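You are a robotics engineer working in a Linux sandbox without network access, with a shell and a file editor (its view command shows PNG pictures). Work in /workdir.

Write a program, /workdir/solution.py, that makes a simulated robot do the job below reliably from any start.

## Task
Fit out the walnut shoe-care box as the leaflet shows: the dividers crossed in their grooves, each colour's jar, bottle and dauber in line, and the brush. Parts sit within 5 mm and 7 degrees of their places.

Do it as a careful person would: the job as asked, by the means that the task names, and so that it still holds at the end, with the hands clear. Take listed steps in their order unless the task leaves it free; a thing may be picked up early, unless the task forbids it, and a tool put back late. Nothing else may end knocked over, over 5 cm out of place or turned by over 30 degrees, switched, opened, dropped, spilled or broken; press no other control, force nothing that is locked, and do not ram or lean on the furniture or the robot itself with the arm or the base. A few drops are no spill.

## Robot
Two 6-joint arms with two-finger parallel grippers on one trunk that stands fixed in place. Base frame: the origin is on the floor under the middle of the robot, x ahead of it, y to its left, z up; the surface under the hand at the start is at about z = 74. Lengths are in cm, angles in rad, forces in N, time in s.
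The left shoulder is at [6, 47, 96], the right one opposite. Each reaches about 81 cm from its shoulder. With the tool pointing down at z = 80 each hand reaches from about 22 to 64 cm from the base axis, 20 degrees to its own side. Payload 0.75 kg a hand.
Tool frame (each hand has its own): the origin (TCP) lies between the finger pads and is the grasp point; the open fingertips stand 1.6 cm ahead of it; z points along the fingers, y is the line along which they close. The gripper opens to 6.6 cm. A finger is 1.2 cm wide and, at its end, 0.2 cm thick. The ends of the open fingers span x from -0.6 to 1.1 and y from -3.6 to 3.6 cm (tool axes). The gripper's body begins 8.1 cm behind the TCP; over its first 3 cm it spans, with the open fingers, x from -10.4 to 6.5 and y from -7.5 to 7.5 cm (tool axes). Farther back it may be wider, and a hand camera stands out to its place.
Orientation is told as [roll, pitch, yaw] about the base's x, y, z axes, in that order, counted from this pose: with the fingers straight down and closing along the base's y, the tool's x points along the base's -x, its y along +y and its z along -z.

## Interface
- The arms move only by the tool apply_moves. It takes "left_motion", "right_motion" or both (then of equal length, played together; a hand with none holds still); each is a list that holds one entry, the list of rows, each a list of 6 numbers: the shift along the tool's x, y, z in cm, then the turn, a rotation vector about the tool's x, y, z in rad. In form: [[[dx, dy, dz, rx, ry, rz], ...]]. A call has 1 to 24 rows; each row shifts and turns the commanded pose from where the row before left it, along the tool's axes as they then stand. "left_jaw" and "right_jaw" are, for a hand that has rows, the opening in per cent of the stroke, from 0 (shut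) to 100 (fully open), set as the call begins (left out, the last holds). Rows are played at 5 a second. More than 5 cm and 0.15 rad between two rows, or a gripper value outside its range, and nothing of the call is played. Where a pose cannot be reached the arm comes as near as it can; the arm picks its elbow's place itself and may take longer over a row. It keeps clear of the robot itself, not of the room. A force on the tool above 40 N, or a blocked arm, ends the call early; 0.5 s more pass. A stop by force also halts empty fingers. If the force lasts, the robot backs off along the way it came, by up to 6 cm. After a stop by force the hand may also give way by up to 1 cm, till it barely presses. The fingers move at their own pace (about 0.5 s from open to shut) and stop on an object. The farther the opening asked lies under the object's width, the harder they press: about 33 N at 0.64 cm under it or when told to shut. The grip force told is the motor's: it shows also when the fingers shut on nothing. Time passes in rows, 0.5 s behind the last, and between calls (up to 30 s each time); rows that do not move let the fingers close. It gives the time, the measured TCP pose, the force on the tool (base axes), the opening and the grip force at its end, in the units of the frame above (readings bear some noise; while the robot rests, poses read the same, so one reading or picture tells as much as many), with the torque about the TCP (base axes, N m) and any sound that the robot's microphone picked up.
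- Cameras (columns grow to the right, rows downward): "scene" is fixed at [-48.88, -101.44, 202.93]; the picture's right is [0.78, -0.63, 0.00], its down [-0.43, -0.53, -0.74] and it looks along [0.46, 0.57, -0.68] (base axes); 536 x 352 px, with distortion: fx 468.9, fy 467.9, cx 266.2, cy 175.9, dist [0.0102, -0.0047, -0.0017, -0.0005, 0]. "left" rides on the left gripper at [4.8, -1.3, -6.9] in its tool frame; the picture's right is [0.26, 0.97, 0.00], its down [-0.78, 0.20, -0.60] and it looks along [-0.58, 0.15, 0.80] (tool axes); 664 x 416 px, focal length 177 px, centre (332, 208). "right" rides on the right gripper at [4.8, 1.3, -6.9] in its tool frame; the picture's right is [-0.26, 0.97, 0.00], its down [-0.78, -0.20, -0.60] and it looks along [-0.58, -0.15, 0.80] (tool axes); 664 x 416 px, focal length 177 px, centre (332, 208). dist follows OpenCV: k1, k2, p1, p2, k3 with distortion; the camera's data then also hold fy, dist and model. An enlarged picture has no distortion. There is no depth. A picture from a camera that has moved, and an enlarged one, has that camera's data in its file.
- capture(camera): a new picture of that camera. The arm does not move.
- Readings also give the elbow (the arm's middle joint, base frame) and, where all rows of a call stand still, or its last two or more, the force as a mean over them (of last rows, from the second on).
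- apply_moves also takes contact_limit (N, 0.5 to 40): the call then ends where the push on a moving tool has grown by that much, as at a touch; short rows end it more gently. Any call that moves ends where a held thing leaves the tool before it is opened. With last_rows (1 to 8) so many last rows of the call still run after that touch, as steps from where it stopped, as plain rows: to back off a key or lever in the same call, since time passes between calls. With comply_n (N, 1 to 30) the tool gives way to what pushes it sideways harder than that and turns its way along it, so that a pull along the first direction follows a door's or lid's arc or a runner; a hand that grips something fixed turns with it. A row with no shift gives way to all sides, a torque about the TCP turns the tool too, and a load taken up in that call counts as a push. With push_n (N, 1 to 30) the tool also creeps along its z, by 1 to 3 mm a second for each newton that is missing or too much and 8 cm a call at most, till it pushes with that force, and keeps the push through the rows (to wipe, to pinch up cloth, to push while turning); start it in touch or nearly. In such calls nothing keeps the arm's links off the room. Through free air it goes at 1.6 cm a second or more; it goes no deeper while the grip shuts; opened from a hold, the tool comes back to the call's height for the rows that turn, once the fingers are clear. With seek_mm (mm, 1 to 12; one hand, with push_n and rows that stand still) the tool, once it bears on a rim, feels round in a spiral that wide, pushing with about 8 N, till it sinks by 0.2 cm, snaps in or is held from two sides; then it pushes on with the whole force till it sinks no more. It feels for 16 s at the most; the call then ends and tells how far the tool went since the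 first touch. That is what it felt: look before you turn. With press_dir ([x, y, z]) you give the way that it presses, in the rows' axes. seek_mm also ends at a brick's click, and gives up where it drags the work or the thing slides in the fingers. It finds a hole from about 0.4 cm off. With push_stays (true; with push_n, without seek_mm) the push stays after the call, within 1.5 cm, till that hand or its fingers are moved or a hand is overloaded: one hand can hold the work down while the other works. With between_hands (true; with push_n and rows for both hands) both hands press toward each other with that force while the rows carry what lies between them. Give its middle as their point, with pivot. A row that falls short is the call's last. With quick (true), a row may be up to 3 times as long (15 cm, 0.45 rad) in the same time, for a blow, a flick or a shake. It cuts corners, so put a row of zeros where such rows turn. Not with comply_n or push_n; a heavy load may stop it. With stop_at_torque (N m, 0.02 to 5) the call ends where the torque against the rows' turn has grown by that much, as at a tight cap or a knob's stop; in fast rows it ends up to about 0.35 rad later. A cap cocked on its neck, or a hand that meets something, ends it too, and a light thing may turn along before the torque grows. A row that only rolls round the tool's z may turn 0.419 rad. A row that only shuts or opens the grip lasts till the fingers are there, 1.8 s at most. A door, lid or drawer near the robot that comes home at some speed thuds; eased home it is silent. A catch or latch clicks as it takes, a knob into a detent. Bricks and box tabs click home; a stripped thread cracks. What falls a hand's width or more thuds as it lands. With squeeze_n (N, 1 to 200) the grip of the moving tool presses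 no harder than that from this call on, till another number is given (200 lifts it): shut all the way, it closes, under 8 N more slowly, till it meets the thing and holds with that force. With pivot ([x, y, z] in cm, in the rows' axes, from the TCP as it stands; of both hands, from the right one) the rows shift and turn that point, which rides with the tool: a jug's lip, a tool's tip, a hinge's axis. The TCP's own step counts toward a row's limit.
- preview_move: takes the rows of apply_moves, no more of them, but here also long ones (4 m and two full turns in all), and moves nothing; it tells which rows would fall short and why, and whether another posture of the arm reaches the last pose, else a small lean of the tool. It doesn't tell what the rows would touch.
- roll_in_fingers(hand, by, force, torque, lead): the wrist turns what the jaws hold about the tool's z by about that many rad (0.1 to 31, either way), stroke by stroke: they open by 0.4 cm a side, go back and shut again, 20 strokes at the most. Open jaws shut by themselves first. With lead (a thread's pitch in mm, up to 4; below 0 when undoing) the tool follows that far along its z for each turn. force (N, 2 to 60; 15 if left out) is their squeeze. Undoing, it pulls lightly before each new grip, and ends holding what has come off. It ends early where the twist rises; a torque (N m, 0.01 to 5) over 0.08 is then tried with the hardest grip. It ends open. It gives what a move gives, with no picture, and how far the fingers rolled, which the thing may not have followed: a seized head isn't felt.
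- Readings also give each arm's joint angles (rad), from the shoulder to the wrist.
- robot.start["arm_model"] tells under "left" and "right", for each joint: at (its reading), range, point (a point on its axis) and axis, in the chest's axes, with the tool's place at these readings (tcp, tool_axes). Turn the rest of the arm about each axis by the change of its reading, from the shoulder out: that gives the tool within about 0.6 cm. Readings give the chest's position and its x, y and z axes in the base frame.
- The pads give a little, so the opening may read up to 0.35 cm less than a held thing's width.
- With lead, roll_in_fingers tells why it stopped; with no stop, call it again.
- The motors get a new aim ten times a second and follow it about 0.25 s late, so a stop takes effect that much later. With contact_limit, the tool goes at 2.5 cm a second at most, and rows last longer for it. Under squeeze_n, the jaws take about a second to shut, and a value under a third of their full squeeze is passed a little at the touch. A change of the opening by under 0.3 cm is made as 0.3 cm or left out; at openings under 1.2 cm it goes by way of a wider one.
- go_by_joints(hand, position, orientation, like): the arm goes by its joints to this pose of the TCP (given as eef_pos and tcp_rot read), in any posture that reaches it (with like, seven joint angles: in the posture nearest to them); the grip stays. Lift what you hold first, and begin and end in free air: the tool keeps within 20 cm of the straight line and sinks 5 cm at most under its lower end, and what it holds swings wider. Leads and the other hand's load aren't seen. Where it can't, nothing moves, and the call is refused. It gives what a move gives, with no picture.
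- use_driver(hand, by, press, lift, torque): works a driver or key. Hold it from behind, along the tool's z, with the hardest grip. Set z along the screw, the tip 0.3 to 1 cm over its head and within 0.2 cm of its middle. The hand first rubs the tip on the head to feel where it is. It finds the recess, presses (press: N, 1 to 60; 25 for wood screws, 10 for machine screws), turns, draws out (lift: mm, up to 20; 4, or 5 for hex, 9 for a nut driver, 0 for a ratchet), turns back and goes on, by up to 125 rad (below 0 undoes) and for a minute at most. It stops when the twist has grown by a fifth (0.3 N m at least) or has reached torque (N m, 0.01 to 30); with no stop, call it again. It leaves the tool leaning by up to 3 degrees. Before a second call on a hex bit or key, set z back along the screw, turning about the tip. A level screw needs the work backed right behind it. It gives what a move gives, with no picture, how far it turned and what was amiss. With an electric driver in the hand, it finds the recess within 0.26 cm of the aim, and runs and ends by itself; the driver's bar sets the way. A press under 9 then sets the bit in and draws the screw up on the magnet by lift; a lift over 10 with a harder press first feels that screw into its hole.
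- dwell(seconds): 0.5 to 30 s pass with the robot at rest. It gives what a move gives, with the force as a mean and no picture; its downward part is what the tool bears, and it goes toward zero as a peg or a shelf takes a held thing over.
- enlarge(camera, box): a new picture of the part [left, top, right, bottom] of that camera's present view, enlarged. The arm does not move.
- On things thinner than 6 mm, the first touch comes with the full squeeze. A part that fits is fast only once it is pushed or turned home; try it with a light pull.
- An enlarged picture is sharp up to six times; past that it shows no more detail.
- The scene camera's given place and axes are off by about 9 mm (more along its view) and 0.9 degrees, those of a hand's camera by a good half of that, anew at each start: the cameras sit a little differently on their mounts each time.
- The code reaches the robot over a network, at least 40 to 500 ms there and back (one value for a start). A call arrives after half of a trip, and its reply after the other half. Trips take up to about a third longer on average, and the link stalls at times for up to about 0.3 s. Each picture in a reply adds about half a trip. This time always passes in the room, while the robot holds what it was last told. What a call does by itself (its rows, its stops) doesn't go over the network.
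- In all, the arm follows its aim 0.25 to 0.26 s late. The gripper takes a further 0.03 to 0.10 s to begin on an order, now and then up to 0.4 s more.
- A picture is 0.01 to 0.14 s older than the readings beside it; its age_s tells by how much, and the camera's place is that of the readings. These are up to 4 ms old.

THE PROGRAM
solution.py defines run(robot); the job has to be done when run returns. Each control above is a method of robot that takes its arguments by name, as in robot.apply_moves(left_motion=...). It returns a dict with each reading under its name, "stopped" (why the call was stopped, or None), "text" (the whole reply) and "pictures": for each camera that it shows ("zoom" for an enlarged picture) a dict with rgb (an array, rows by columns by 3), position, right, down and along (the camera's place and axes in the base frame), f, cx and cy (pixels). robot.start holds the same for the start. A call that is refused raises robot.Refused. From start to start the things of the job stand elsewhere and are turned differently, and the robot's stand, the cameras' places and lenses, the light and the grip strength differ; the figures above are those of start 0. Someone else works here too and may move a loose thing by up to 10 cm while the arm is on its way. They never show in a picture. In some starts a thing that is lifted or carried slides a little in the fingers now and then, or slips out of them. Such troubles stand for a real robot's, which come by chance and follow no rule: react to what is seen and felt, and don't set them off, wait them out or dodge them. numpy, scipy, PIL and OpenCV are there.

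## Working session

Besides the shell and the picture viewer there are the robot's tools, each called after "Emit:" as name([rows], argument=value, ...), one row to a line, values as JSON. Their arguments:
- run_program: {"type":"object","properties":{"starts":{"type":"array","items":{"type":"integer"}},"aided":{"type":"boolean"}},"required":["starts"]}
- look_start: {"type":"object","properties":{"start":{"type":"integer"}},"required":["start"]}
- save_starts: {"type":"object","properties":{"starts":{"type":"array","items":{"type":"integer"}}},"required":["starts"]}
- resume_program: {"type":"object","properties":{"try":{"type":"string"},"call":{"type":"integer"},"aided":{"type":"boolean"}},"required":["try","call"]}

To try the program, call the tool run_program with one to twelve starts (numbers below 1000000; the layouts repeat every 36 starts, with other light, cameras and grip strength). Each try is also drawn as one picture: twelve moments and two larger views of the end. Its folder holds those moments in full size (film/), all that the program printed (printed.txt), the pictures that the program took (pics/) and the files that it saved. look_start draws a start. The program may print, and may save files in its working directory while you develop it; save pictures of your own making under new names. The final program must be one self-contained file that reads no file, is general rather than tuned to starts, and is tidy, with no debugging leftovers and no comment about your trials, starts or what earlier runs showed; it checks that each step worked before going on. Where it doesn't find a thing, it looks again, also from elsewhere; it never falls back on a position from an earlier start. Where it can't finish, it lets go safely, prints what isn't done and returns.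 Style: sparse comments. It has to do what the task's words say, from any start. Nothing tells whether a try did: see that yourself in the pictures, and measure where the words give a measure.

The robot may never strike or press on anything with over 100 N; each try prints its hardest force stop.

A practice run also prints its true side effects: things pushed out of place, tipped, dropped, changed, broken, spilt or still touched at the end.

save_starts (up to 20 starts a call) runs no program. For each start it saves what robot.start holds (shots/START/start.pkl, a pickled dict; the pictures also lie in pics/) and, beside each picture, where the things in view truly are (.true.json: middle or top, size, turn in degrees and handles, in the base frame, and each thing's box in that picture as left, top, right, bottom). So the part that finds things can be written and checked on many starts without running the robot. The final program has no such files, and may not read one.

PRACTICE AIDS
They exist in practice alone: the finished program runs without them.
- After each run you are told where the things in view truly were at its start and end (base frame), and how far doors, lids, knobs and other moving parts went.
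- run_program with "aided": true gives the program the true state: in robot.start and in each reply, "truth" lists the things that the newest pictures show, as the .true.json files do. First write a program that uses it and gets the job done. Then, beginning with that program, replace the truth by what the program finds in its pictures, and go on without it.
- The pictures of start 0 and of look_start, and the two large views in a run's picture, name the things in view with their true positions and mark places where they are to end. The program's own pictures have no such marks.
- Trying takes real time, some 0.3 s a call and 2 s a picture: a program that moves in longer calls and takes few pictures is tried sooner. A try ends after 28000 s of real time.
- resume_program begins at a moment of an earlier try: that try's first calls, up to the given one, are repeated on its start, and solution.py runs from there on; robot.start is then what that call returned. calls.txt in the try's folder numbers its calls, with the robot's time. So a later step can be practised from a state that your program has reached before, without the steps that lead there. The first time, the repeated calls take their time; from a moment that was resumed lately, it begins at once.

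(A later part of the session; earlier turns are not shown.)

```bash
cd /workdir && cat src/e_world.py
```

```text
# ---------------------------------------------------------------- what is where

CONTACT = np.array([PAD, 0, 0.9])
HALF_TURN = planar(0, 0, 0, np.pi)


def ring(radius, z, n=6):
    return [(radius * math.cos(a), radius * math.sin(a), z) for a in np.arange(n) * 2 * np.pi / n]


def grid(*axes):
    return list(itertools.product(*axes))


def stand(*sizes):
    s = Shape()
    s.blocks = [((-x / 2, -y / 2, 0), (x / 2, y / 2, z)) for x, y, z in sizes]
    return s


class Rest:
    """A way to lie, with its middle over the origin, and by how much its tilt is unsure."""

    def __init__(self, kind, roll, pitch, height):
        R = turn([0, pitch, 0]) @ turn([roll, 0, 0])
        upright = roll == pitch == 0
        lowest = ((kind.balls[:, :3] - kind.middle) @ R[2] - kind.balls[:, 3]).min()
        self.T = pose((0, 0, height - lowest), R) @ pose(-kind.middle)
        self.probes = kind.probes if upright else kind.bulk
        self.boxed = height >= FLOOR
        self.tilt = 0.15 if (roll + abs(pitch)) % (np.pi / 2) or height == RIM else 0.0 if upright else 0.04
        self.yaws = [0] if upright and kind.round else np.arange(0, np.pi * (2 - upright), (0.8 if upright else 1.4) / kind.size.max())


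class Grips:
    """Grasps that close on one width, as tool poses in the part's frame, and how awkward each is.

    A way is x and z of the spot, the tool's cant about x, its lean, and how far its tips pass the spot."""

    def __init__(self, shape, width, ways, steepest=np.pi, slack=1.7):
        ways = np.array(ways)
        poses = np.array([pose((x, 0, z), turn([cant, 0, 0])) @ tool_pose((0, 0, 0), 0, lean) @ pose((-PAD, 0, past - TIP))
                          for x, z, cant, lean, past in ways])
        balls = np.vstack([gripper_balls(side, width) for side in (1, -1)])
        clear = (shape.distance(carry(poses, balls[:, :3])) - 1.25 * balls[:, 3])[:, balls[:, 3] > 0.4].min(1) > -0.2
        x, _, cant, lean, _ = ways[clear].T
        skew = np.abs(np.sin(2 * cant))
        self.width, self.gape, self.poses, self.slant = width, min(OPEN, width + slack), poses[clear], 0.25 + skew.max() / 2
        self.awkward = 0.04 * x * x + 0.5 * (lean < -0.1) + 3 * (lean > steepest) + 3 * (skew > 0.1) + 2 * skew


class Kind:
    """A sort of part. Probes are (material, weight, points): inside it, or with a weight below 0 beside it.

    The probes fit a part that stands, the bulk fits it any way up. The grips seat it; the spare ones only pass it on."""

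    def __init__(self, name, shape, probes, bulk, size, grips, spare, base=0.0, rack=None, sure=1.3):
        self.name, self.shape, self.probes, self.bulk, self.size = name, shape, probes, bulk, np.array(size)
        self.grips, self.spare, self.rack, self.sure = Grips(shape, *grips), Grips(shape, *spare), rack, sure
        self.round, self.flat = size[0] == size[1], size[1] < 1
        self.middle = np.array([0, 0, size[2] / 2])
        r = size[1] / 2
        self.balls = np.array([(x, 0, z, r) for x in np.linspace(r - size[0] / 2, size[0] / 2 - r, 1 if self.round else 9)
                               for z in np.linspace(r, size[2] - r, 4 if self.round else 2)])
        self.turns = np.array([planar(0, 0, 0, a) for a in np.arange(0, 2 * np.pi, np.pi / (12 if self.round else 1))])
        tilts = grid([0], (0, 0.5, 1.0, np.pi / 2)) if self.round else grid((0, 0.75, np.pi / 2), (0, -3 / size[0], 3 / size[0]))
        self.rests = [Rest(self, 0, 0, base)] + [Rest(self, roll, pitch, height) for roll, pitch in tilts for height in (0, FLOOR, RIM)]


LEANS = np.radians(np.r_[-64:-40:4, -40:40:8, 40:65:4])
SIDELONG = np.radians([-120, -105, -90, -75, -60, 60, 75, 90, 105, 120])
ACROSS = grid((-np.pi / 2, np.pi / 2), np.radians(np.arange(-40, 41, 10)))
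BOX, GRIPPER = box_shape(), gripper_shape()
BOX_PROBES = [("felt", 0.3, grid((-3.5, -1, 1.5), (-5, 0, 5, 10), [1]) + grid((-4, 0, 4), [-11.9], [1])),
              ("walnut", 0.7, grid((-7.1, 5.2, 7.1), np.arange(-8, 15, 3.1), [4]) + grid((-5, -1, 3), (-14.6, -9, 14.6), [4])),
              ("walnut", -0.3, grid((-9.5, 9.5), (-10, 0, 10), [4.5]) + grid((-4, 4), (-17, 17), [4.5]))]


def divider(long):
    half = 11.65 if long else 5.85
    xs = [x for x in np.arange(0.7 - half, half - 0.5, (half - 0.7) / (7 if long else 4)) if not long or abs((x + 2.9) % 5.8 - 2.9) > 0.6]
    ends = (-half - 1, half + 1)
    probes = [("pine top", 1, grid(xs, [0], [3.4])), ("pine top", -0.8, grid(xs, (-0.9, 0.9), [3.4])), ("pine top", -0.2, grid(ends, [0], [3.4]))]
    bulk = [("pine", 1, grid(xs, [0], (0.7, 2.7))), ("pine", -0.6, grid(xs, [0], (-0.9, 4.3))), ("pine", -0.3, grid(ends, [0], (0.7, 2.7)))]
    grips = 0.6, grid((-8.7, -2.9, 2.9, 8.7) if long else (-2.9, 2.9), [2.75], [0], LEANS, [0.7])
    spots = (-9.8, -3.5, 3.5, 9.8) if long else (-4.8, -3.5, 3.5, 4.8)
    spare = 3.4, [(x, 1.7, cant, lean, 0.2 - abs(math.tan(lean)) / 2) for x in spots for cant, lean in ACROSS], np.pi, 1.0
    return Kind("long divider" if long else "short divider", divider_shape(long), probes, bulk, (2 * half, 0.6, 3.4), grips, spare,
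                0.8, stand((1.16 * half + 2, 2.0, 2.0), (1.16 * half + 2.7, 4.9, 0.8)), 1.2)


def jar(c):
    probes = [(c + " top", 0.7, ring(1.5, 5.3) + ring(0.6, 5.3, 3)), (c + " top", -0.7, ring(3, 5.3)), (c, 0.3, ring(1.2, 3.8))]
    bulk = [(c, 0.8, ring(1.3, 3.8) + ring(1.3, 4.8)), (c, 0.2, ring(1.3, 0.5)), (c, -0.7, ring(3.3, 4.6) + ring(1, 6.7))]
    grips, spare = (4.1, grid([0], [4.75], [0], LEANS, [0.7])), (4.6, grid([0], [1.3], [0], SIDELONG, [0.7]))
    return Kind(c + " jar", jar_shape(c), probes, bulk, (4.6, 4.6, 5.3), grips, spare)


def bottle(c):
    probes = [("white top", 0.6, ring(0.7, 8.4)), ("white top", -0.6, ring(1.9, 8.4)), (c, 0.6, ring(1.8, 4.8)), (c, -0.3, ring(3.8, 4))]
    bulk = [("white", 0.4, ring(0.5, 7.7)), ("white", -0.3, ring(2.1, 7.7)), (c, 0.7, ring(1.2, 5.0) + ring(1.2, 0.5, 3)), (c, -0.4, ring(3.5, 5))]
    grips, spare = (2.3, grid([0], [7.45], [0], LEANS, [0.7])), (4.5, grid([0], [3.0], [0], SIDELONG, [0.7]))
    return Kind(c + " bottle", bottle_shape(c), probes, bulk, (4.5, 4.5, 8.4), grips, spare, sure=1.25)


def dauber(c):
    m, band = c.replace("black", "dark"), ("brass", 0.3, [(0, 0, 7.7)])
    probes = [(m, 0.7, ring(0.6, 9.6)), (m, 0.4, grid([0], [0], (4.4, 5.2, 6, 6.8))), band, (m, -1, ring(1.7, 5.2) + ring(2, 9.6))]
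    bulk = [(m, 0.4, ring(0.5, 9.3)), (m, 0.5, grid([0], [0], np.arange(1, 7))), band, (m, -1, ring(1.6, 2) + ring(1.6, 5) + ring(2.1, 9.3))]
    grips, spare = (2.1, grid([0], [9.3], [0], LEANS, [0.7]), 0.66), (1.1, grid([0], (2.2, 5.4), [0], SIDELONG, [0.5]))
    return Kind(c + " dauber", dauber_shape(c), probes, bulk, (2.2, 2.2, 10.4), grips, spare, 0.6, stand((4.2, 4.2, 3.0)), 1.1)


def brush():
    xs = np.linspace(-5.2, 5.2, 6)
    beside = grid((-4, 0, 4), (-2.9, 2.9), [4.8]) + grid((-7.4, 7.4), (-0.8, 0.8), [4.8])
    probes = [("beech top", 1, grid(xs, (-1, 1), [4.8])), ("beech top", -0.8, beside)]
    bulk = [("beech", 0.7, grid(xs, (-1, 1), [4.1])), ("black", 0.3, grid(xs, [0], [1.4])), ("beech", -0.6, beside + grid(xs, [0], [6.2]))]
    spots = -2.5, 0, 2.5
    grips = 4.0, grid(spots, [4.25], [0], LEANS, [0.7]) + grid(spots, [3.95], (-0.55, -0.35, 0.35, 0.55), LEANS, [0.7])
    spare = 5.0, [(x, 2.5, cant, lean, 0.7) for x in (-3, 3) for cant, lean in ACROSS]
    return Kind("brush", brush_shape(), probes, bulk, (12.8, 4.0, 5.0), grips, spare)


LONG, SHORT, BRUSH = divider(True), divider(False), brush()
JARS, BOTTLES, DAUBERS = ([make(c) for c in COLOURS] for make in (jar, bottle, dauber))


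def finger_hulls(arm, angles, opening):
    return [carry(arm.camera(angles) @ inv(arm.mount), finger_hull(side, opening)) for side in (1, -1)]


class Shot(View):
    """A hand camera's picture, colour-balanced; its pose follows the arm's calibration."""

    def __init__(self, arm, picture, angles, opening):
        super().__init__(picture, arm.camera(angles), finger_hulls(arm, angles, opening))
        colour = self.table_colour(arm.cast, 0.07)
        if colour is not None:
            arm.level = 0.3 * arm.level + 0.7 * colour.mean()
        self.balance(arm.level * arm.cast * TABLE_COLOUR / TABLE_COLOUR.mean())
        self.arm, self.angles = arm, angles
        self.refresh()

    def refresh(self):
        self.camera, self.tool = self.arm.camera(self.angles), self.arm.true_pose(self.angles)


def learn_camera(arm, takes):
    """Finds the camera's colour cast, and its place beside the fingers, from (picture, angles, opening)."""
    mount = arm.mount
    views = [View(picture, arm.camera(angles), finger_hulls(arm, angles, opening)) for picture, angles, opening in takes]
    colours = [c for c in (view.table_colour(1, 0.3) for view in views) if c is not None] or [TABLE_COLOUR]
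    arm.cast = np.median([c / c.mean() for c in colours], 0) * TABLE_COLOUR.mean() / TABLE_COLOUR
    arm.level = np.median([c.mean() for c in colours])
    sights = []
    for picture, _, opening in takes[:5]:
        view = View(picture, mount)
        view.balance(arm.level * arm.cast * TABLE_COLOUR / TABLE_COLOUR.mean())
        sights += [(view, finger_shape(side, opening), np.eye(4)) for side in (1, -1)]
    tips = np.array([PAD, 0, TIP])
    found = max((fit(sights, loose(tips, (0.4, 0.4, 0.8), 0.009, mount[:3, :3])) for _ in range(3)), key=lambda f: f.score)
    arm.mount = shifted(mount, tips - carry(found.motion, tips)) if found.score > 0.4 else mount


class Calibration:
    """A Kalman filter over both arms' errors and the box's place, fed by every picture of the box."""

    ARM = [0.02, 0.012, 0.012, 0.04, 0.03, 0.04, 0.08, 0.08, 0.1, 0.009, 0.009, 0.009]
    JITTER = np.array([0.5, 0.6, 0.8, 2.0, 2.0, 1.5]) / 1000

    def __init__(self, arms):
        self.arms = arms
        self.place = np.zeros(3)
        self.covariance = np.diag(np.r_[self.ARM, self.ARM, 1, 1, 1] ** 2)

    @property
    def box(self):
        return planar(self.place[0], self.place[1], TABLE, self.place[2])

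    def put_box(self, T, shift=1.2, yaw=0.06):
        self.place = np.array([T[0, 3], T[1, 3], heading(T[:3, 0])])
        self.covariance[24:] = self.covariance[:, 24:] = 0
        self.unsettle(shift, yaw)

    def unsettle(self, shift, yaw):
        self.covariance[24:, 24:] += np.diag([shift, shift, yaw]) ** 2

    def expect(self, shot):
        """How the box seems to move in a shot with each unknown, and with the joints' play."""
        shot.refresh()
        centre, first = shot.tool[:3, 3], 12 * self.arms.index(shot.arm)
        slopes = np.zeros((6, 27))
        for k in range(12):
            D = shot.camera @ inv(shot.arm.camera(shot.angles, shot.arm.error + 1e-4 * np.eye(12)[k]))
            slopes[:, first + k] = np.r_[carry(D, centre) - centre, turn_of(D[:3, :3])] / 1e-4
        slopes[0, 24] = slopes[1, 25] = 1
        slopes[:, 26] = np.r_[np.cross(UP, centre - self.box[:3, 3]), UP]
        play = slopes[:, first:first + 6] * self.JITTER
        return centre, slopes, play @ play.T + np.diag([0.03] * 3 + [0.0015] * 3) ** 2

    def freedom(self, shot):
        centre, slopes, noise = self.expect(shot)
        return Freedom(centre, np.linalg.cholesky(slopes @ self.covariance @ slopes.T + 4 * noise))

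    def update(self, shot, freedom, found):
        centre, slopes, noise = self.expect(shot)
        seen = np.r_[carry(found.motion, centre) - centre, turn_of(found.motion[:3, :3])]
        evidence = np.linalg.inv(found.information - 0.999 * np.eye(6))
        S = slopes @ self.covariance @ slopes.T + noise + 6 * freedom.basis @ evidence @ freedom.basis.T
        S = S * max(1, seen @ np.linalg.solve(S, seen) / 16)
        gain = self.covariance @ slopes.T @ np.linalg.inv(S)
        change = gain @ seen
        self.covariance = self.covariance - gain @ S @ gain.T
        for k, arm in enumerate(self.arms):
            arm.error = arm.error + change[12 * k:12 * k + 12]
        self.place = self.place + change[24:]
        shot.refresh()


class Chart:
    """Several views, laid over level planes, in which parts are sought by their probes."""

    def __init__(self, views, low=(18, -62), high=(86, 62), cell=0.3):
        self.views, self.cell = views, cell
        xs, ys = (np.arange(a, b, cell) for a, b in zip(low, high))
        self.floor = np.stack(np.meshgrid(xs, ys, [TABLE], indexing="ij"), -1)[:, :, 0].astype(np.float32)
        self.steep, self.maps = [np.uint8(view.free * np.maximum(-view.rays()[..., 2], 0) ** 3) for view in views], {}

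    def lay(self, view, image, z):
        """A view's image, laid over the level z."""
        plane = np.array([(0, self.cell, 0), (self.cell, 0, 0), self.floor[0, 0] + z * UP - view.eye]).T
        lens = np.array([(view.f, 0, view.centre[0]), (0, view.f, view.centre[1]), (0, 0, 1)])
        flags = cv2.INTER_LINEAR | cv2.WARP_INVERSE_MAP
        return cv2.warpPerspective(image, lens @ view.camera[:3, :3].T @ plane, self.floor.shape[1::-1], flags=flags) / np.float32(255)

    def layers(self, material, z):
        """From each view, the material's likeness over the level z, and the weight that it has there."""
        for view, steep in zip(self.views, self.steep):
            over = view.eye[2] - TABLE - z
            if over > 2:
                yield self.lay(view, view.likeness(material), z), self.lay(view, steep, z) * np.float32(900 / over ** 2)

    def map(self, material, z):
        z = round(z * 2.5) / 2.5
        if (material, z) not in self.maps:
            total, weights = np.zeros(self.floor.shape[:2], np.float32), 0.03
            for likeness, weight in self.layers(material, z):
                total, weights = total + likeness * weight, weights + weight
            self.maps[material, z] = total / weights
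        return self.maps[material, z]

    def rate(self, probes, T):
        total = 0.0
        for material, weight, points in probes:
            for x, y, z in carry(T, points) - self.floor[0, 0]:
                i, j = np.clip(np.rint([x / self.cell, y / self.cell]), 0, np.array(self.floor.shape[:2]) - 1).astype(int)
                total += weight / len(points) * self.map(material, max(z, 0))[i, j] if z > -0.4 else 0
        return total

    def peaks(self, probes, rest, yaws, count, allowed=True):
        """The likeliest poses of a thing that rests as given, turned by any of the yaws."""
        best, which = np.full(self.floor.shape[:2], -9, np.float32), np.zeros(self.floor.shape[:2])
        rows, cols = best.shape
        for yaw in yaws:
            score = np.zeros_like(best)
            for material, weight, points in probes:
                for x, y, z in carry(planar(0, 0, 0, yaw) @ rest, points):
                    i, j = round(x / self.cell), round(y / self.cell)
                    if z > 0 and abs(i) < rows and abs(j) < cols:
                        part = self.map(material, z)[max(i, 0):rows + min(i, 0), max(j, 0):cols + min(j, 0)]
                        score[max(-i, 0):rows + min(-i, 0), max(-j, 0):cols + min(-j, 0)] += np.float32(weight / len(points)) * part
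            which[score > best] = yaw
            best = np.maximum(best, score)
        best = np.where(allowed, best, np.float32(-9))
        cv2.rectangle(best, (0, 0), (cols - 1, rows - 1), -9, int(6 / self.cell))
        found = []
        for _ in range(count):
            i, j = np.unravel_index(best.argmax(), best.shape)
            found.append((float(best[i, j]), planar(*self.floor[i, j], which[i, j]) @ rest))
            cv2.circle(best, (int(j), int(i)), int(2 / self.cell), -9, -1)
        return found


class Ground:
    """The bare table, and how high the unknown things on it can be: no view passes through them."""

    def __init__(self, chart, box):
        self.floor, self.cell, self.front = chart.floor, chart.cell, None
        self.bare = cv2.distanceTransform((chart.map("table", 0) > 0.6).astype(np.uint8), cv2.DIST_L2, 3) * self.cell
        self.relief, solid = np.zeros(self.bare.shape, np.float32), self.floor[..., 0] > box[0, 3] - 18
        for z in np.arange(0, 17, 1.6):
            solid &= sum((weight > 0.1) * likeness ** 2 for likeness, weight in chart.layers("table", z)) < 0.7
            self.relief[solid] = z + 1.6
        self.relief = cv2.morphologyEx(self.relief, cv2.MORPH_OPEN, np.ones((9, 9)))
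        leaflet = (self.floor[..., 0] - box[0, 3] - 19) / 0.55
        self.relief = np.clip(np.maximum(self.relief, leaflet), 0, 28).astype(np.float32)

    def explain(self, things):
        self.front = min(T[0, 3] for _, T in things)
        for shape, T in things:
            X = carry(inv(T), self.floor)
            beyond = (np.abs(X - shape.centre)[..., :2] - shape.extent[:2]).max(-1)
            self.relief[beyond < 2.5] = 0
            self.bare = np.minimum(self.bare, beyond - 1)
        self.relief = cv2.dilate(self.relief, np.ones((7, 7)))

    def cells(self, X):
        return tuple(np.clip(np.rint((X[:, :2] - self.floor[0, 0, :2]) / self.cell), 0, np.array(self.bare.shape) - 1).astype(int).T)

    def bears(self, poses, balls):
        """Tells for each pose whether bare table lies under the balls, no nearer to its edge than the parts stood."""
        X = carry(poses, balls[:, :3])
        bare = self.bare[self.cells(X.reshape(-1, 3))].reshape(len(poses), -1)
        return ((bare > 0.7 * balls[:, 3]) & (X[..., 0] > self.front - 1)).all(1)

    def height(self, X):
        return self.relief[self.cells(X)]
```

```bash
cd /workdir && cat src/f_bench.py
```

```text
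# ---------------------------------------------------------------- the bench as the pictures show it

SURVEY = [((33, 8, 100), -10, 10), ((52, 8, 99), -25, 22), ((44, 14, 100), -65, 15),
          ((54, 36, 99), -45, 5), ((44, 30, 99), 15, 12), ((30, 30, 101), 0, 0)]
SEARCHES = 5
STOCK = [LONG] + [SHORT] * 3 + BOTTLES + JARS + DAUBERS + [BRUSH]


class Part:
    """A part's pose is kept in the box's frame while it is in the box, and is None while it is held or lost."""

    def __init__(self, kind):
        self.kind, self.T, self.boxed, self.seat = kind, None, False, None
        self.home, self.last = None, np.array([45.0, 0.0, TABLE])
        self.searches, self.vain = SEARCHES, []  # where it was reached for in vain

    def doubt(self, T, fading):
        away = np.linalg.norm(np.array([self.last] + self.vain) - carry(T, self.kind.middle), axis=1)
        far = 0 if self.home is None else 0.015 * max(away[0] - 30, 0)
        return fading * min(away[0], 25) + far + 0.08 * (away[1:] < 3.5).sum()


class Bench:
    def __init__(self, robot):
        self.arms = [Arm(robot, hand) for hand in HANDS]
        self.calibration = Calibration(self.arms)
        self.parts, self.racks = [Part(kind) for kind in STOCK], []
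        self.ground = self.busy = None
        self.first = []  # the survey's pictures
        self.just_found = False

    @property
    def box(self):
        return self.calibration.box

    def where(self, part):
        return self.box @ part.T if part.boxed else part.T

    def put(self, part, T):
        local = inv(self.box) @ T
        part.boxed = bool((np.abs(carry(local, part.kind.middle)[:2]) < (7.6, 15.05)).all())
        part.T, part.last = local if part.boxed else T, carry(T, part.kind.middle)
        part.home = part.last if part.home is None else part.home

    def things(self, without=None):
        """Shapes and poses of all that is known to stand on the table."""
        parts = [(p.kind.shape, self.where(p)) for p in self.parts if p.T is not None and p is not without]
        return parts + self.racks + ([(BOX, self.box)] if self.calibration.place.any() else [])

    def room(self, poses, balls, without=None, more=()):
        """For each pose, the balls' least distance from known things, and their depth in what may be a thing."""
        X = carry(poses, balls[:, :3]).reshape(-1, 3)
        radii = np.tile(balls[:, 3], len(X) // len(balls))
        free = X[:, 2] - TABLE
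        for shape, T in self.things(without) + list(more):
            local = carry(inv(T), X)
            near = np.flatnonzero((np.abs(local - shape.centre) < shape.extent + 3 + radii[:, None]).all(1))
            free[near] = np.minimum(free[near], shape.distance(local[near]))
        depth = (self.ground.height(X) if self.ground else 12) + TABLE + radii - X[:, 2]
        return (free - radii).reshape(-1, len(balls)).min(1), np.maximum(depth.reshape(-1, len(balls)).max(1), 0)

    def other(self, arm):
        return self.arms[arm is self.arms[0]]

    def company(self, arm):
        """The other hand and its load, as things."""
        other = self.other(arm)
        return [(GRIPPER, other.tool), (other.held[0].kind.shape, other.load)] if other.held else []

    def travel(self, arm, goal):
        """Takes the arm to the goal's angles, as low over everything as is safe."""
        balls, start = arm.balls, arm.now
        line = arm.true_pose(np.linspace(start, goal, 2 + int(np.abs(goal - start).max() / 0.04)))
        heights, routes = line[:, 2, 3].copy(), []
        apart = np.linalg.norm(line[:, None, :2, 3] - line[[0, -1], :2, 3], axis=2)
        excused = np.maximum(self.room(line[[0, -1]], balls)[1] - 0.4 * apart, 0).max(1)
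        for rise in np.arange(0, 22, 1.5):
            line[:, 2, 3] = np.maximum(heights, min(heights[0], heights[-1]) + rise)
            path = arm.angles(line)[0]
            free, depth = self.room(arm.true_pose(path), balls, more=self.company(arm))
            lack = np.maximum(np.minimum(0.6 + 0.5 * apart.min(1), 3.0 if arm.held else 1.8) - free, 0).max()
            routes.append((30 * lack + 2 * np.maximum(depth - excused, 0).max() + rise, rise, path, line[:, 2, 3] - heights))
            if routes[-1][0] == rise:
                break
        _, _, path, raised = min(routes, key=lambda route: route[:2])
        if raised[0] > 1:
            arm.glide(arm.true_pose(path[0]), 3.0)
        if raised[-1] > 1:
            arm.follow(path[1:])
            arm.glide(arm.true_pose(goal), 3.0)
        else:
            arm.follow(np.vstack([path[1:], goal]))

    def park(self, arm):
        goal = arm.angles(tool_pose((30, 42 * arm.side, 106), -0.2 * arm.side, 0.1))[0]
        if np.abs(arm.now - goal).max() > 0.15:
            self.travel(arm, goal)

    def call(self, arm):
        """Clears the table for this arm."""
        self.busy = self.other(arm)
        self.park(self.busy)
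        self.busy = arm

    def shoot(self, arm):
        return Shot(arm, *arm.capture())

    def vantage(self, arm, target, distance, tried=(), along=None):
        """Angles from which the camera sees the target well, unlike those tried or along a line, and what they cost."""
        radial = heading(target - arm.links.shoulder)
        choices = itertools.product(np.radians(np.arange(-90, 91, 18)), np.radians(np.arange(-10, 51, 12)), (-0.8, 0, 0.8), (0, 5))
        T = np.array([tool_pose(target, radial + a, lean, roll) @ pose((-2.5, 0, -distance - more)) for a, lean, roll, more in choices])
        c, cost = arm.angles(T)[0], arm.strain(T) + 0.1 * (np.linalg.norm(T[:, :3, 3] - target, axis=1) - distance)
        free, depth = self.room(T, gripper_balls(arm.side, OPEN), more=self.company(arm))
        cost += 10 * np.maximum(2.8 - free, 0) + 4 * depth
        eyes = (T @ arm.mount)[:, :3, 3]
        if along is not None:
            cost += 4 * np.maximum(0.6 - np.abs(unit(eyes - target) @ along), 0)
        for shape, where in self.things() + self.company(arm):
            back = inv(where)
            if shape.distance(carry(back, target)[None])[0] > 0.2:
                cost += 1.5 * shape.hides(np.tile(carry(back, target), (len(T), 1)), carry(back, eyes))
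        for other in tried:
            cost += 4 * np.exp(-((c - other) ** 2).sum(1) / 0.8)
        return c[cost.argmin()], cost.min()

    def view(self, target, distance, shots=(), arms=None):
        """A picture of the target from a new side, by the arm that takes it most easily."""
        offers = []
        for arm in arms or self.arms:
            goal, cost = self.vantage(arm, np.array(target), distance, [s.angles for s in shots if s.arm is arm])
            offers.append((cost + (arm is not self.busy) + 99 * bool(arm.held), arm, goal))
        _, arm, goal = min(offers, key=lambda offer: offer[0])
        self.call(arm)
        arm.jaw = arm.jaw if arm.held else OPEN
        self.travel(arm, goal)
        return self.shoot(arm)

    def watch(self, arm, target):
        """A picture by the free hand, which sees from the side how this one holds its part."""
        other = self.other(arm)
        self.travel(other, self.vantage(other, target, 13, along=arm.tool[:3, 1])[0])
        return self.shoot(other)

    def anchor(self, shot):
        """Ties a picture to the box, if it shows it."""
        appears = self.check_box(shot)
        shot.camera = self.box @ inv(appears) @ shot.camera
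        return shot

    def blockers(self, shot, without=None):
        held = shot.arm.held
        own = [(held[0].kind.shape, shot.tool @ inv(held[1]))] if held and held[0] is not without else []
        return self.things(without) + own + self.company(shot.arm)

    def box_share(self, shot):
        return shot.sees(carry(self.box, grid((-7, 0, 7), (-14, -7, 0, 7, 14), [RIM]))).mean()

    def see_box(self, shot):
        """Refines the calibration by a picture. Gives the box's pose as it appears there, and whether the picture speaks against it."""
        if not self.box_share(shot):
            return None, False
        blockers = [(shape, T) for shape, T in self.blockers(shot) if shape is not BOX]
        freedom = self.calibration.freedom(shot)
        found = fit([(shot, BOX, self.box)], freedom, blockers)
        print("   box fit", round(found.score, 2), round(found.weakest, 2), found.count, gap(self.box, found.motion @ self.box).round(3))  # dbg
        if found.weakest < 0.37 or found.count < 40:
            return None, found.count > 40 and found.weakest < (0.33 if found.count > 100 else 0.2)
        appears = inv(shot.camera) @ found.motion @ self.box
        self.calibration.update(shot, freedom, found)
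        return shot.camera @ appears, False

    def check_box(self, shot):
        """The box's pose as a picture shows it, or as it is known where the picture can't tell."""
        appears, denied = self.see_box(shot)
        if denied and not self.just_found:
            raise BoxMoved("the box isn't where it was")
        return self.box if appears is None else appears

    def find_box(self, shots):
        chart = Chart(shots, (10, -46), (86, 44), 0.6)
        self.calibration.put_box(chart.peaks(BOX_PROBES, np.eye(4), np.radians(np.arange(0, 360, 8)), 1)[0][1])
        rough, guesses = self.box, []
        shots = sorted(shots, key=lambda s: -self.box_share(s) / np.linalg.norm(s.eye - rough[:3, 3]) ** 0.5)
        for flip, along in itertools.product((np.eye(4), HALF_TURN), (-3, 3)):
            T = rough @ pose((0, along, 0)) @ flip
            fits = [fit([(s, BOX, T)], loose(rough[:3, 3], (1.5, 2, 1), (0.03, 0.03, 0.08))) for s in shots[:3]]
            guesses.append((np.mean([f.score for f in fits]), max(fits, key=lambda f: f.score).motion @ T))
        self.calibration.put_box(max(guesses, key=lambda guess: guess[0])[1], 1.5)
        return sum(self.see_box(s)[0] is not None for s in shots if self.box_share(s) > 0.3) > 1

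    def plain(self, part, T, shot):
        """The share of a part at T that a picture would show."""
        size = part.kind.size
        X = carry(T, grid(*[(-a / 2.5, a / 2.5) for a in size[:2]], size[2] * np.array([0.4, 1])))
        seen = shot.sees(X)
        for shape, where in self.blockers(shot, part):
            seen &= ~shape.hides(carry(inv(where), X), carry(inv(where), shot.eye))
        return seen.mean()

    def measure(self, part, T, shots, shift=0.4, tilt=0.0):
        """Fits a part, near T, to the pictures that show it best."""
        kind = part.kind
        worth = [self.plain(part, T, shot) ** 2 / np.linalg.norm(shot.eye - T[:3, 3]) for shot in shots]
        best = [shots[k] for n, k in enumerate(np.argsort(worth)[:-5:-1]) if n == 0 or worth[k] > 0.005]
        upright = T[2, 2] > 0.99
        turns = (tilt * (not (kind.flat and upright and tilt < 0.1)), tilt, 0 if kind.round and upright else shift / 8 + tilt)
        freedom = loose(carry(T, kind.middle), (shift, shift, 0.12 + 4 * tilt), turns, turn([0, 0, heading(T[:3, 0])]))
        found = fit([(shot, kind.shape, T) for shot in best], freedom, self.things(part))
        return found.score * min(1, found.count / 25), found.motion @ T

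    def measure_either(self, part, T, shots, shift, tilt):
        """As measure, but a divider that doesn't stand is also tried with its edges swapped."""
        flips = [np.eye(4)] + [about(part.kind.middle, (np.pi, 0, 0))] * bool(part.kind.flat and T[2, 2] < 0.9)
        return max((self.measure(part, T @ flip, shots, shift, tilt) for flip in flips), key=lambda found: found[0])

    def crowded(self, part, T):
        X = carry(T, part.kind.balls[:, :3])
        things = [(shape, where) for shape, where in self.things(part) if shape is not part.kind.rack]
        return any((shape.distance(carry(inv(where), X)) < 0.7 * (shape is part.kind.shape)).mean() > 0.25 for shape, where in things)

    def sighting(self, part, T, chart, probes, shift, tilt):
        """Fits a part near T and rates it by colours and edges. What stood there in the first pictures is a fixture."""
        kind, likely = part.kind, chart.rate(probes, T)
        score, T = self.measure_either(part, T, chart.views, shift, tilt)
        if score < 0.25 or self.crowded(part, T):
            return 0, T
        sunk = max(TABLE - carry(T, kind.balls[:, :3])[:, 2].min(), 0)
        rating = max(likely, chart.rate(probes, T)) + 1.5 * score - sunk - tilt * kind.flat
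        if self.first:
            middle, homes = carry(T, kind.middle), [other.home for other in self.parts if other.kind is kind]
            rating -= 0.03 * max(self.ground.height(middle[None])[0] - kind.size[2] - 1, 0)
            if rating > 0.7 and all(home is not None and np.linalg.norm(middle - home) > 2 for home in homes):
                rating -= 1.5 * max(self.measure(part, T, self.first, 0.15, 0.02)[0] - 0.25, 0)
        return rating, T

    def find(self, part, chart, demand=0.0, fading=0.0):
        """Looks for a part all over a chart. With fading, a sighting counts for less the farther it is from the last."""
        kind, guesses = part.kind, []
        rests = kind.rests[:1] if part.home is None else kind.rests
        beyond = (np.abs(carry(inv(self.box), chart.floor)[..., :2]) - (7.6, 15.05)).max(-1)
        for rest in rests:
            allowed = beyond < kind.size.max() / 4 if rest.boxed else beyond > 0
            peaks = chart.peaks(rest.probes, rest.T, rest.yaws, 2 if rest.tilt else 14 if kind is SHORT else 5, allowed)
            guesses += [(likely - rest.tilt - part.doubt(T, fading), rest, T) for likely, T in peaks if likely > 0.3 and not self.crowded(part, T)]
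        guesses = sorted(guesses, key=lambda guess: -guess[0])[:3 + len(rests) // 2]
        found = [self.sighting(part, T, chart, rest.probes, 0.4 + 2 * rest.tilt, rest.tilt) for _, rest, T in guesses]
        if not found:
            return False
        rating, T = max(found, key=lambda sighting: sighting[0] - part.doubt(sighting[1], fading))
        if len(rests) > 1 and kind.round and rating < kind.sure + 0.3:
            head = kind.size[2] - 1.2
            for tilt, azimuth in grid((0.45, 0.9, 1.35), np.arange(10) * np.pi / 5):
                askew = pose(carry(T, head * UP), turn([0, 0, azimuth]) @ turn([0, tilt, 0])) @ pose(-head * UP)
                found.append(self.sighting(part, askew, chart, kind.bulk, 0.9, 0.2))
        rating, T = max(((rating - part.doubt(T, fading), T) for rating, T in found), key=lambda sighting: sighting[0])
        print("   find", kind.name, len(rests), round(rating, 2), 0, np.r_[carry(T, kind.middle), T[2, :3]].round(2))  # dbg
        if rating > kind.sure + demand:
            self.put(part, T)
        elif not fading:
            part.last = carry(T, kind.middle)
        return part.T is not None

    def locate(self, part):
        """Looks for a part around where it was last, from more and more sides, then all over the table."""
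        part.T, part.seat, shots = None, None, []
        demand = (0.2 if part.home is None else 0.45) - 0.06 * (SEARCHES - part.searches)
        part.searches -= 1
        centre = np.r_[part.last[:2], TABLE + 3]
        for reach in (0, 0, 0, 0, 9, 9, 9):
            angle = 2.1 * len(shots)
            shots.append(self.anchor(self.view(centre + reach * np.array([math.cos(angle), math.sin(angle), 0]), 22, shots)))
            chart = Chart(shots, centre[:2] - 21 - reach, centre[:2] + 21 + reach)
            if len(shots) > 2 and self.find(part, chart, demand - 0.075 * len(shots), 0.01):
                return True
        part.vain += [part.last] if part.home is None else []
        return self.find(part, Chart(shots + self.look_round()))

    def roll_call(self, shot, but=None):
        """Notes as lost the loose parts that a picture should show plainly and doesn't; tells whether all are there."""
        complete = True
        for part in self.parts:
            if part.T is not None and part.seat is None and part is not but:
                T = self.where(part)
                near = np.linalg.norm(carry(T, part.kind.middle) - shot.eye) < 22
                if near and self.plain(part, T, shot) > 0.7 and self.measure(part, T, [shot], 0.3)[0] < 0.12:
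                    print("   MISSING", part.kind.name, self.measure(part, T, [shot], 0.3)[0])  # dbg
                    part.T, complete = None, False
        return complete

    def relocate_box(self):
        centre, shots = self.box[:3, 3] + 3 * UP, []
        for _ in range(3):
            shots.append(self.view(centre, 26, shots))
        self.just_found = self.find_box(shots) or self.find_box(self.look_round())
        return self.just_found

    def look_round(self):
        shots = []
        for arm in self.arms:
            if arm.held:
                continue
            self.call(arm)
            arm.jaw, takes = OPEN, []
            for (x, y, z), azimuth, lean in SURVEY:
                self.travel(arm, arm.angles(tool_pose((x, y * arm.side, z), math.radians(azimuth) * arm.side, math.radians(lean)))[0])
                takes.append(arm.capture())
            if self.ground is None:
                learn_camera(arm, takes)
            shots += [Shot(arm, *take) for take in takes]
        return shots

    def survey(self):
        shots = self.look_round()
        found = self.find_box(shots)
        for arm in self.arms[::-1]:
            near = []
            for offset in ((0, 0, 3), (0, 0, 3), (0, 0, 3), (10, 14 * arm.side, 3)):
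                near.append(self.view(self.box[:3, 3] + offset, 20, near, [arm]))
                if self.box_share(near[-1]) > 0.3:
                    found = self.see_box(near[-1])[0] is not None
            shots += near
        if not found and not self.relocate_box():
            return False
        for shot in shots:
            shot.refresh()
        chart = Chart(shots)
        self.ground = Ground(chart, self.box)
        for part in self.parts:
            self.find(part, chart)
        self.racks = [(p.kind.rack, shifted(p.T, (0, 0, TABLE - p.T[2, 3]))) for p in self.parts if p.T is not None and p.kind.rack]
        self.ground.explain(self.things())
        self.first = shots
        return True
```

```bash
cd /workdir && cat src/g_plan.py
```

```text
# ---------------------------------------------------------------- planning

LIFT, STAGE = 4.4, 9.0  # how far a part is raised after a pick, and from how far a hand comes to take one over
HANDOVER = 12.0


class Seat:
    """A place for a part, in the box's frame if it lies in the box."""

    def __init__(self, kind, T, boxed=True):
        self.kind, self.T, self.boxed = kind, T, boxed

    def offset(self, T):
        """How far a part's middle lies from its place, and by what angle it is turned out of it."""
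        D = inv(self.T) @ T
        angle = math.atan2(np.linalg.norm(D[:2, 2]), D[2, 2])
        if not self.kind.round:
            angle = math.hypot(angle, math.atan2(D[1, 0], abs(D[0, 0])))
        return np.linalg.norm(carry(D, self.kind.middle) - self.kind.middle), angle

    def holds(self, T):
        shift, angle = self.offset(T)
        return shift < (0.42 if self.kind.size[1] > 3 else 0.32) and angle < 0.1


STEPS = [[Seat(LONG, planar(*CROSS, FLOOR, np.pi / 2))],
         [Seat(SHORT, planar(CROSS[0], y, FLOOR, 0)) for y in GROOVES],
         [Seat(kind, pose((JAR_ROW, y, FLOOR))) for kind, y in zip(JARS, COLUMNS)],
         [Seat(kind, pose((BOTTLE_ROW, y, FLOOR))) for kind, y in zip(BOTTLES, COLUMNS)],
         [Seat(kind, pose((HOLE_ROW, y, FLOOR))) for kind, y in zip(DAUBERS, COLUMNS)],
         [Seat(BRUSH, pose((0, BAY, FLOOR)))]]


class Leg:
    """One pick and one placing: the arm, its grasp in the part's frame, and the part's turns at both ends."""

    def __init__(self, cost=np.inf, part=None, seat=None, arm=None, grips=None, grasp=None, turns=None):
        self.cost, self.part, self.seat, self.arm, self.grips, self.grasp, self.turns = cost, part, seat, arm, grips, grasp, turns
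        self.relay = False


def cheapest(legs):
    return min(legs, key=lambda leg: leg.cost, default=Leg())


class Planner:
    """Chooses arms and grasps. A part gets to its seat at once, by way of a station, or from hand to hand."""

    def __init__(self, bench):
        self.bench, self.known = bench, {}
        self.failures, self.misses = [], collections.Counter()

    def costs(self, arm, part, T, grips, grasp=None, more=()):
        """The cost of holding the part at T, for each of its turns and grasps."""
        tools = T @ part.kind.turns[:, None] @ (grips.poses if grasp is None else grasp)
        cost = 0.7 * arm.strain(tools) + 0.3 * arm.strain(shifted(tools, LIFT * UP)) + 1.5 * (1 + tools[..., 2, 2])
        cost[(np.abs(tools[..., 2, 1]) > grips.slant) | (tools[..., 2, 2] > -0.4 + 0.2 * (grasp is not None))] = np.inf
        fair = np.isfinite(cost)
        if fair.any():
            balls = gripper_balls(arm.side, grips.gape)
            body = balls[:, 3] > 1.5
            balls[~body, 3] *= 1 if grips is part.kind.grips else 0.5
            fingers, depth = self.bench.room(tools[fair], balls[~body], part, more)
            rest, deeper = self.bench.room(tools[fair], balls[body], part, more)
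            cost[fair] += (8 * np.maximum(0.5 - fingers, 0) ** 2 + 2 * np.maximum(1.5 - rest, 0) ** 2 + 0.15 * np.maximum(depth, deeper)
                           + np.where((fingers < -0.15) | (rest < 0.1), np.inf, 0))
            for hand, tool in self.failures:
                if hand == arm.hand:
                    cost[fair] += 1.5 * np.exp(-((tools[fair] - tool) ** 2 * (20, 20, 20, 1)).sum((1, 2)) / 4)
        return cost

    def options(self, arm, part, T):
        key = arm.hand, id(part), T.tobytes()
            self.known[key] = self.costs(arm, part, T, part.kind.grips)

    def leg(self, part, source, seat):
        kind, legs = part.kind, []
        for arm in self.bench.arms:
            pick, place = self.options(arm, part, source), self.options(arm, part, self.bench.where(seat))
            cost = pick.min(0) + place.min(0) + kind.grips.awkward + 3 * self.misses[arm, seat]
            g = cost.argmin()
            legs.append(Leg(cost[g], part, seat, arm, kind.grips, kind.grips.poses[g], kind.turns[[pick[:, g].argmin(), place[:, g].argmin()]]))
        return cheapest(legs)

    def lift(self, part):
        """The leg that takes up a part by a spare grasp, for the other hand."""
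        kind, legs = part.kind, []
        for arm in self.bench.arms:
            cost = self.costs(arm, part, self.bench.where(part), kind.spare) + kind.spare.awkward + HANDOVER
            t, g = np.unravel_index(cost.argmin(), cost.shape)
            legs.append(Leg(cost[t, g], part, None, arm, kind.spare, kind.spare.poses[g], kind.turns[[t]]))
        return cheapest(legs)

    def stations(self, part):
        """Free places where the part can wait for another grasp."""
        bench, kind = self.bench, part.kind
        seats = STEPS[4] if kind in DAUBERS else STEPS[2] + STEPS[3] if kind.round else []
        seats = [s for s in seats if not bench.crowded(part, bench.where(s))]
        if kind in DAUBERS:
            return seats
        yaws = [0] if kind.round else np.arange(6) * np.pi / 6
        spots = np.array([planar(x, y, TABLE, yaw) for x, y, yaw in grid(np.arange(bench.ground.front, 60, 3.0), np.arange(-27, 28, 3.0), yaws)])
        spots = spots[bench.ground.bears(spots, kind.balls) & (bench.room(shifted(spots, 2 * UP), kind.balls, part)[0] > 1.5)]
        reach = np.max([np.linalg.norm(spots[:, :3, 3] - arm.links.shoulder, axis=1) for arm in bench.arms], 0)
        return seats + [Seat(kind, T, False) for T in spots[np.argsort(reach, kind="stable")][:8 if kind.round else 30]]

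    def by_way_of(self, part, station, goals):
        """What it costs to stop at a station, and to go on from there."""
        toll = 2.5 if part.kind in JARS + BOTTLES else 4.0
        return toll + cheapest(self.leg(part, self.bench.where(station), seat) for seat in goals).cost

    def plan(self, part, seat, direct=True):
        """The first leg of the easiest way to the seat."""
        source = self.bench.where(part)
        best = self.leg(part, source, seat) if direct else Leg()
        for station in self.stations(part) if best.cost > 4 else ():
            first = self.leg(part, source, station)
            if station is not seat and first.cost + 2.5 < best.cost:
                first.cost, first.relay = first.cost + self.by_way_of(part, station, [seat]), True
                best = cheapest([best, first])
        return cheapest([best, self.lift(part)]) if direct and best.cost > HANDOVER else best

    def onward(self, arm, seat):
        """The leg that takes the held part, as it sits in the fingers, to a seat."""
        part, grasp = arm.held
        cost = self.costs(arm, part, self.bench.where(seat), arm.grips, grasp)[:, 0] + 3 * self.misses[arm, seat]
        return Leg(cost.min(), part, seat, arm, arm.grips, grasp, part.kind.turns[[0, cost.argmin()]])

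    def meeting_poses(self, giver):
        """Poses of the held part between the arms, with what they cost the giver."""
        bench, (part, grasp) = self.bench, giver.held
        angles = grid(-giver.side * np.radians(np.arange(0, 121, 20)), np.radians(np.arange(0, 91, 15)), np.radians(np.arange(0, 360, 20)))
        tools = np.array([tool_pose((0, 0, 0), *a) for a in angles])
        tools = shifted(tools, -carry(tools @ inv(grasp), [part.kind.middle])[:, 0])
        tools = np.concatenate([shifted(tools, point) for point in grid((32, 40), [0], (TABLE + 15, TABLE + 22))])
        cost = giver.strain(tools) + giver.strain(backed(tools, 6)) + np.maximum(0.3 + giver.side * tools[:, 1, 2], 0) * 10
        tools, cost = tools[cost < 3], cost[cost < 3]
        free, depth = bench.room(tools, giver.balls)
        return tools @ inv(grasp), cost + 2 * np.maximum(3 - free, 0) + depth + 0.03 * (tools[:, 2, 3] - TABLE)

    def handover(self, giver, grips, onward):
        """The leg in which the other hand takes the held part in the air, given what each of its grasps costs from then on."""
        bench, (part, grasp), taker = self.bench, giver.held, self.bench.other(giver)
        places, base = self.meeting_poses(giver)
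        theirs, mine = gripper_balls(giver.side, giver.opening + 1.2), gripper_balls(taker.side, grips.gape)
        points, legs = carry(np.array([grasp, backed(grasp, 3)]), theirs[:, :3]), []
        for g, turned in grid(np.flatnonzero(np.isfinite(onward)), part.kind.turns[::1 + part.kind.round]):
            tool = turned @ grips.poses[g]
            own = carry(np.array([backed(tool, d) for d in (0, 2, 5)]), mine[:, :3])
            space = (np.linalg.norm(own[:, :, None, None] - points, axis=-1) - mine[:, 3, None, None] - theirs[:, 3]).min(axis=(0, 2, 3))
            tight = 3 * np.maximum(np.where(mine[:, 3] > 1.5, 2.5, 1.2) - space, 0).max() ** 2
            if space.min() > 0.4 and len(places):
                tools = places @ tool
                cost = base + taker.strain(tools) + taker.strain(backed(tools, STAGE)) + np.maximum(0.3 + taker.side * tools[:, 1, 2], 0) * 10
                few = np.argsort(cost)[:6]
                free, depth = bench.room(tools[few], mine)
                cost = cost[few] + 2 * np.maximum(3 - free, 0) + depth + onward[g] + grips.awkward[g] + tight
                legs.append(Leg(cost.min(), part, Seat(part.kind, places[few[cost.argmin()]], False), taker, grips, grips.poses[g], [turned]))
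        return cheapest(legs)

    def go_on(self, arm, goals, due):
        """The next leg for a held part. Its goals may be taken now only if they are due."""
        self.known, part, taker = {}, arm.held[0], self.bench.other(arm)
        kind, direct = part.kind, goals if due else []
        stops = [(seat, 0.0) for seat in direct] + [(s, self.by_way_of(part, s, goals)) for s in self.stations(part) if s not in direct]
        best = Leg()
        for seat, later in stops if arm.grips is kind.grips else ():
            leg = self.onward(arm, seat)
            leg.cost, leg.relay = leg.cost + min(later, 40), seat not in direct
            best = cheapest([best, leg])
        if best.cost > 25 and stops:
            onward = np.min([self.options(taker, part, self.bench.where(seat)).min(0) + later for seat, later in stops], 0)
            best = cheapest([best, self.handover(arm, kind.grips, onward + HANDOVER)])
        return best if best.cost < 60 else self.handover(arm, kind.spare, np.zeros(len(kind.spare.poses)))

    def bars(self, seats, part):
        """Tells whether filling the seats would put a loose part out of the hands' reach."""
        bench, grips = self.bench, part.kind.grips
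        if part.T is None or part.seat:
            return False
        coming = [(seat.kind.shape, bench.where(seat)) for seat in seats]
        now, later = (np.min([self.costs(arm, part, bench.where(part), grips, more=more) + grips.awkward for arm in bench.arms])
                      for more in ((), coming))
        return later > now + 2

    def next_leg(self, seats):
        """Among the open seats of a step, those whose parts have to change hands come first."""
        self.known = {}
        brush = self.bench.parts[-1]
        if seats[0].kind in DAUBERS and self.bars(seats, brush):
            leg = self.plan(brush, STEPS[-1][0], direct=False)
            if np.isfinite(leg.cost):
                return leg
        legs = [self.plan(part, seat) for seat in seats for part in self.bench.parts
                if part.kind is seat.kind and part.T is not None and part.seat is None]
        legs = [leg for leg in legs if np.isfinite(leg.cost)]
        waiting = [leg for leg in legs if leg.part.boxed]
        relays = [leg for leg in legs if leg.relay]
        if seats[0].kind is SHORT or not legs:
            return min(waiting or legs, key=lambda leg: leg.cost, default=None)
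        return max(waiting or relays or legs, key=lambda leg: leg.cost)
```

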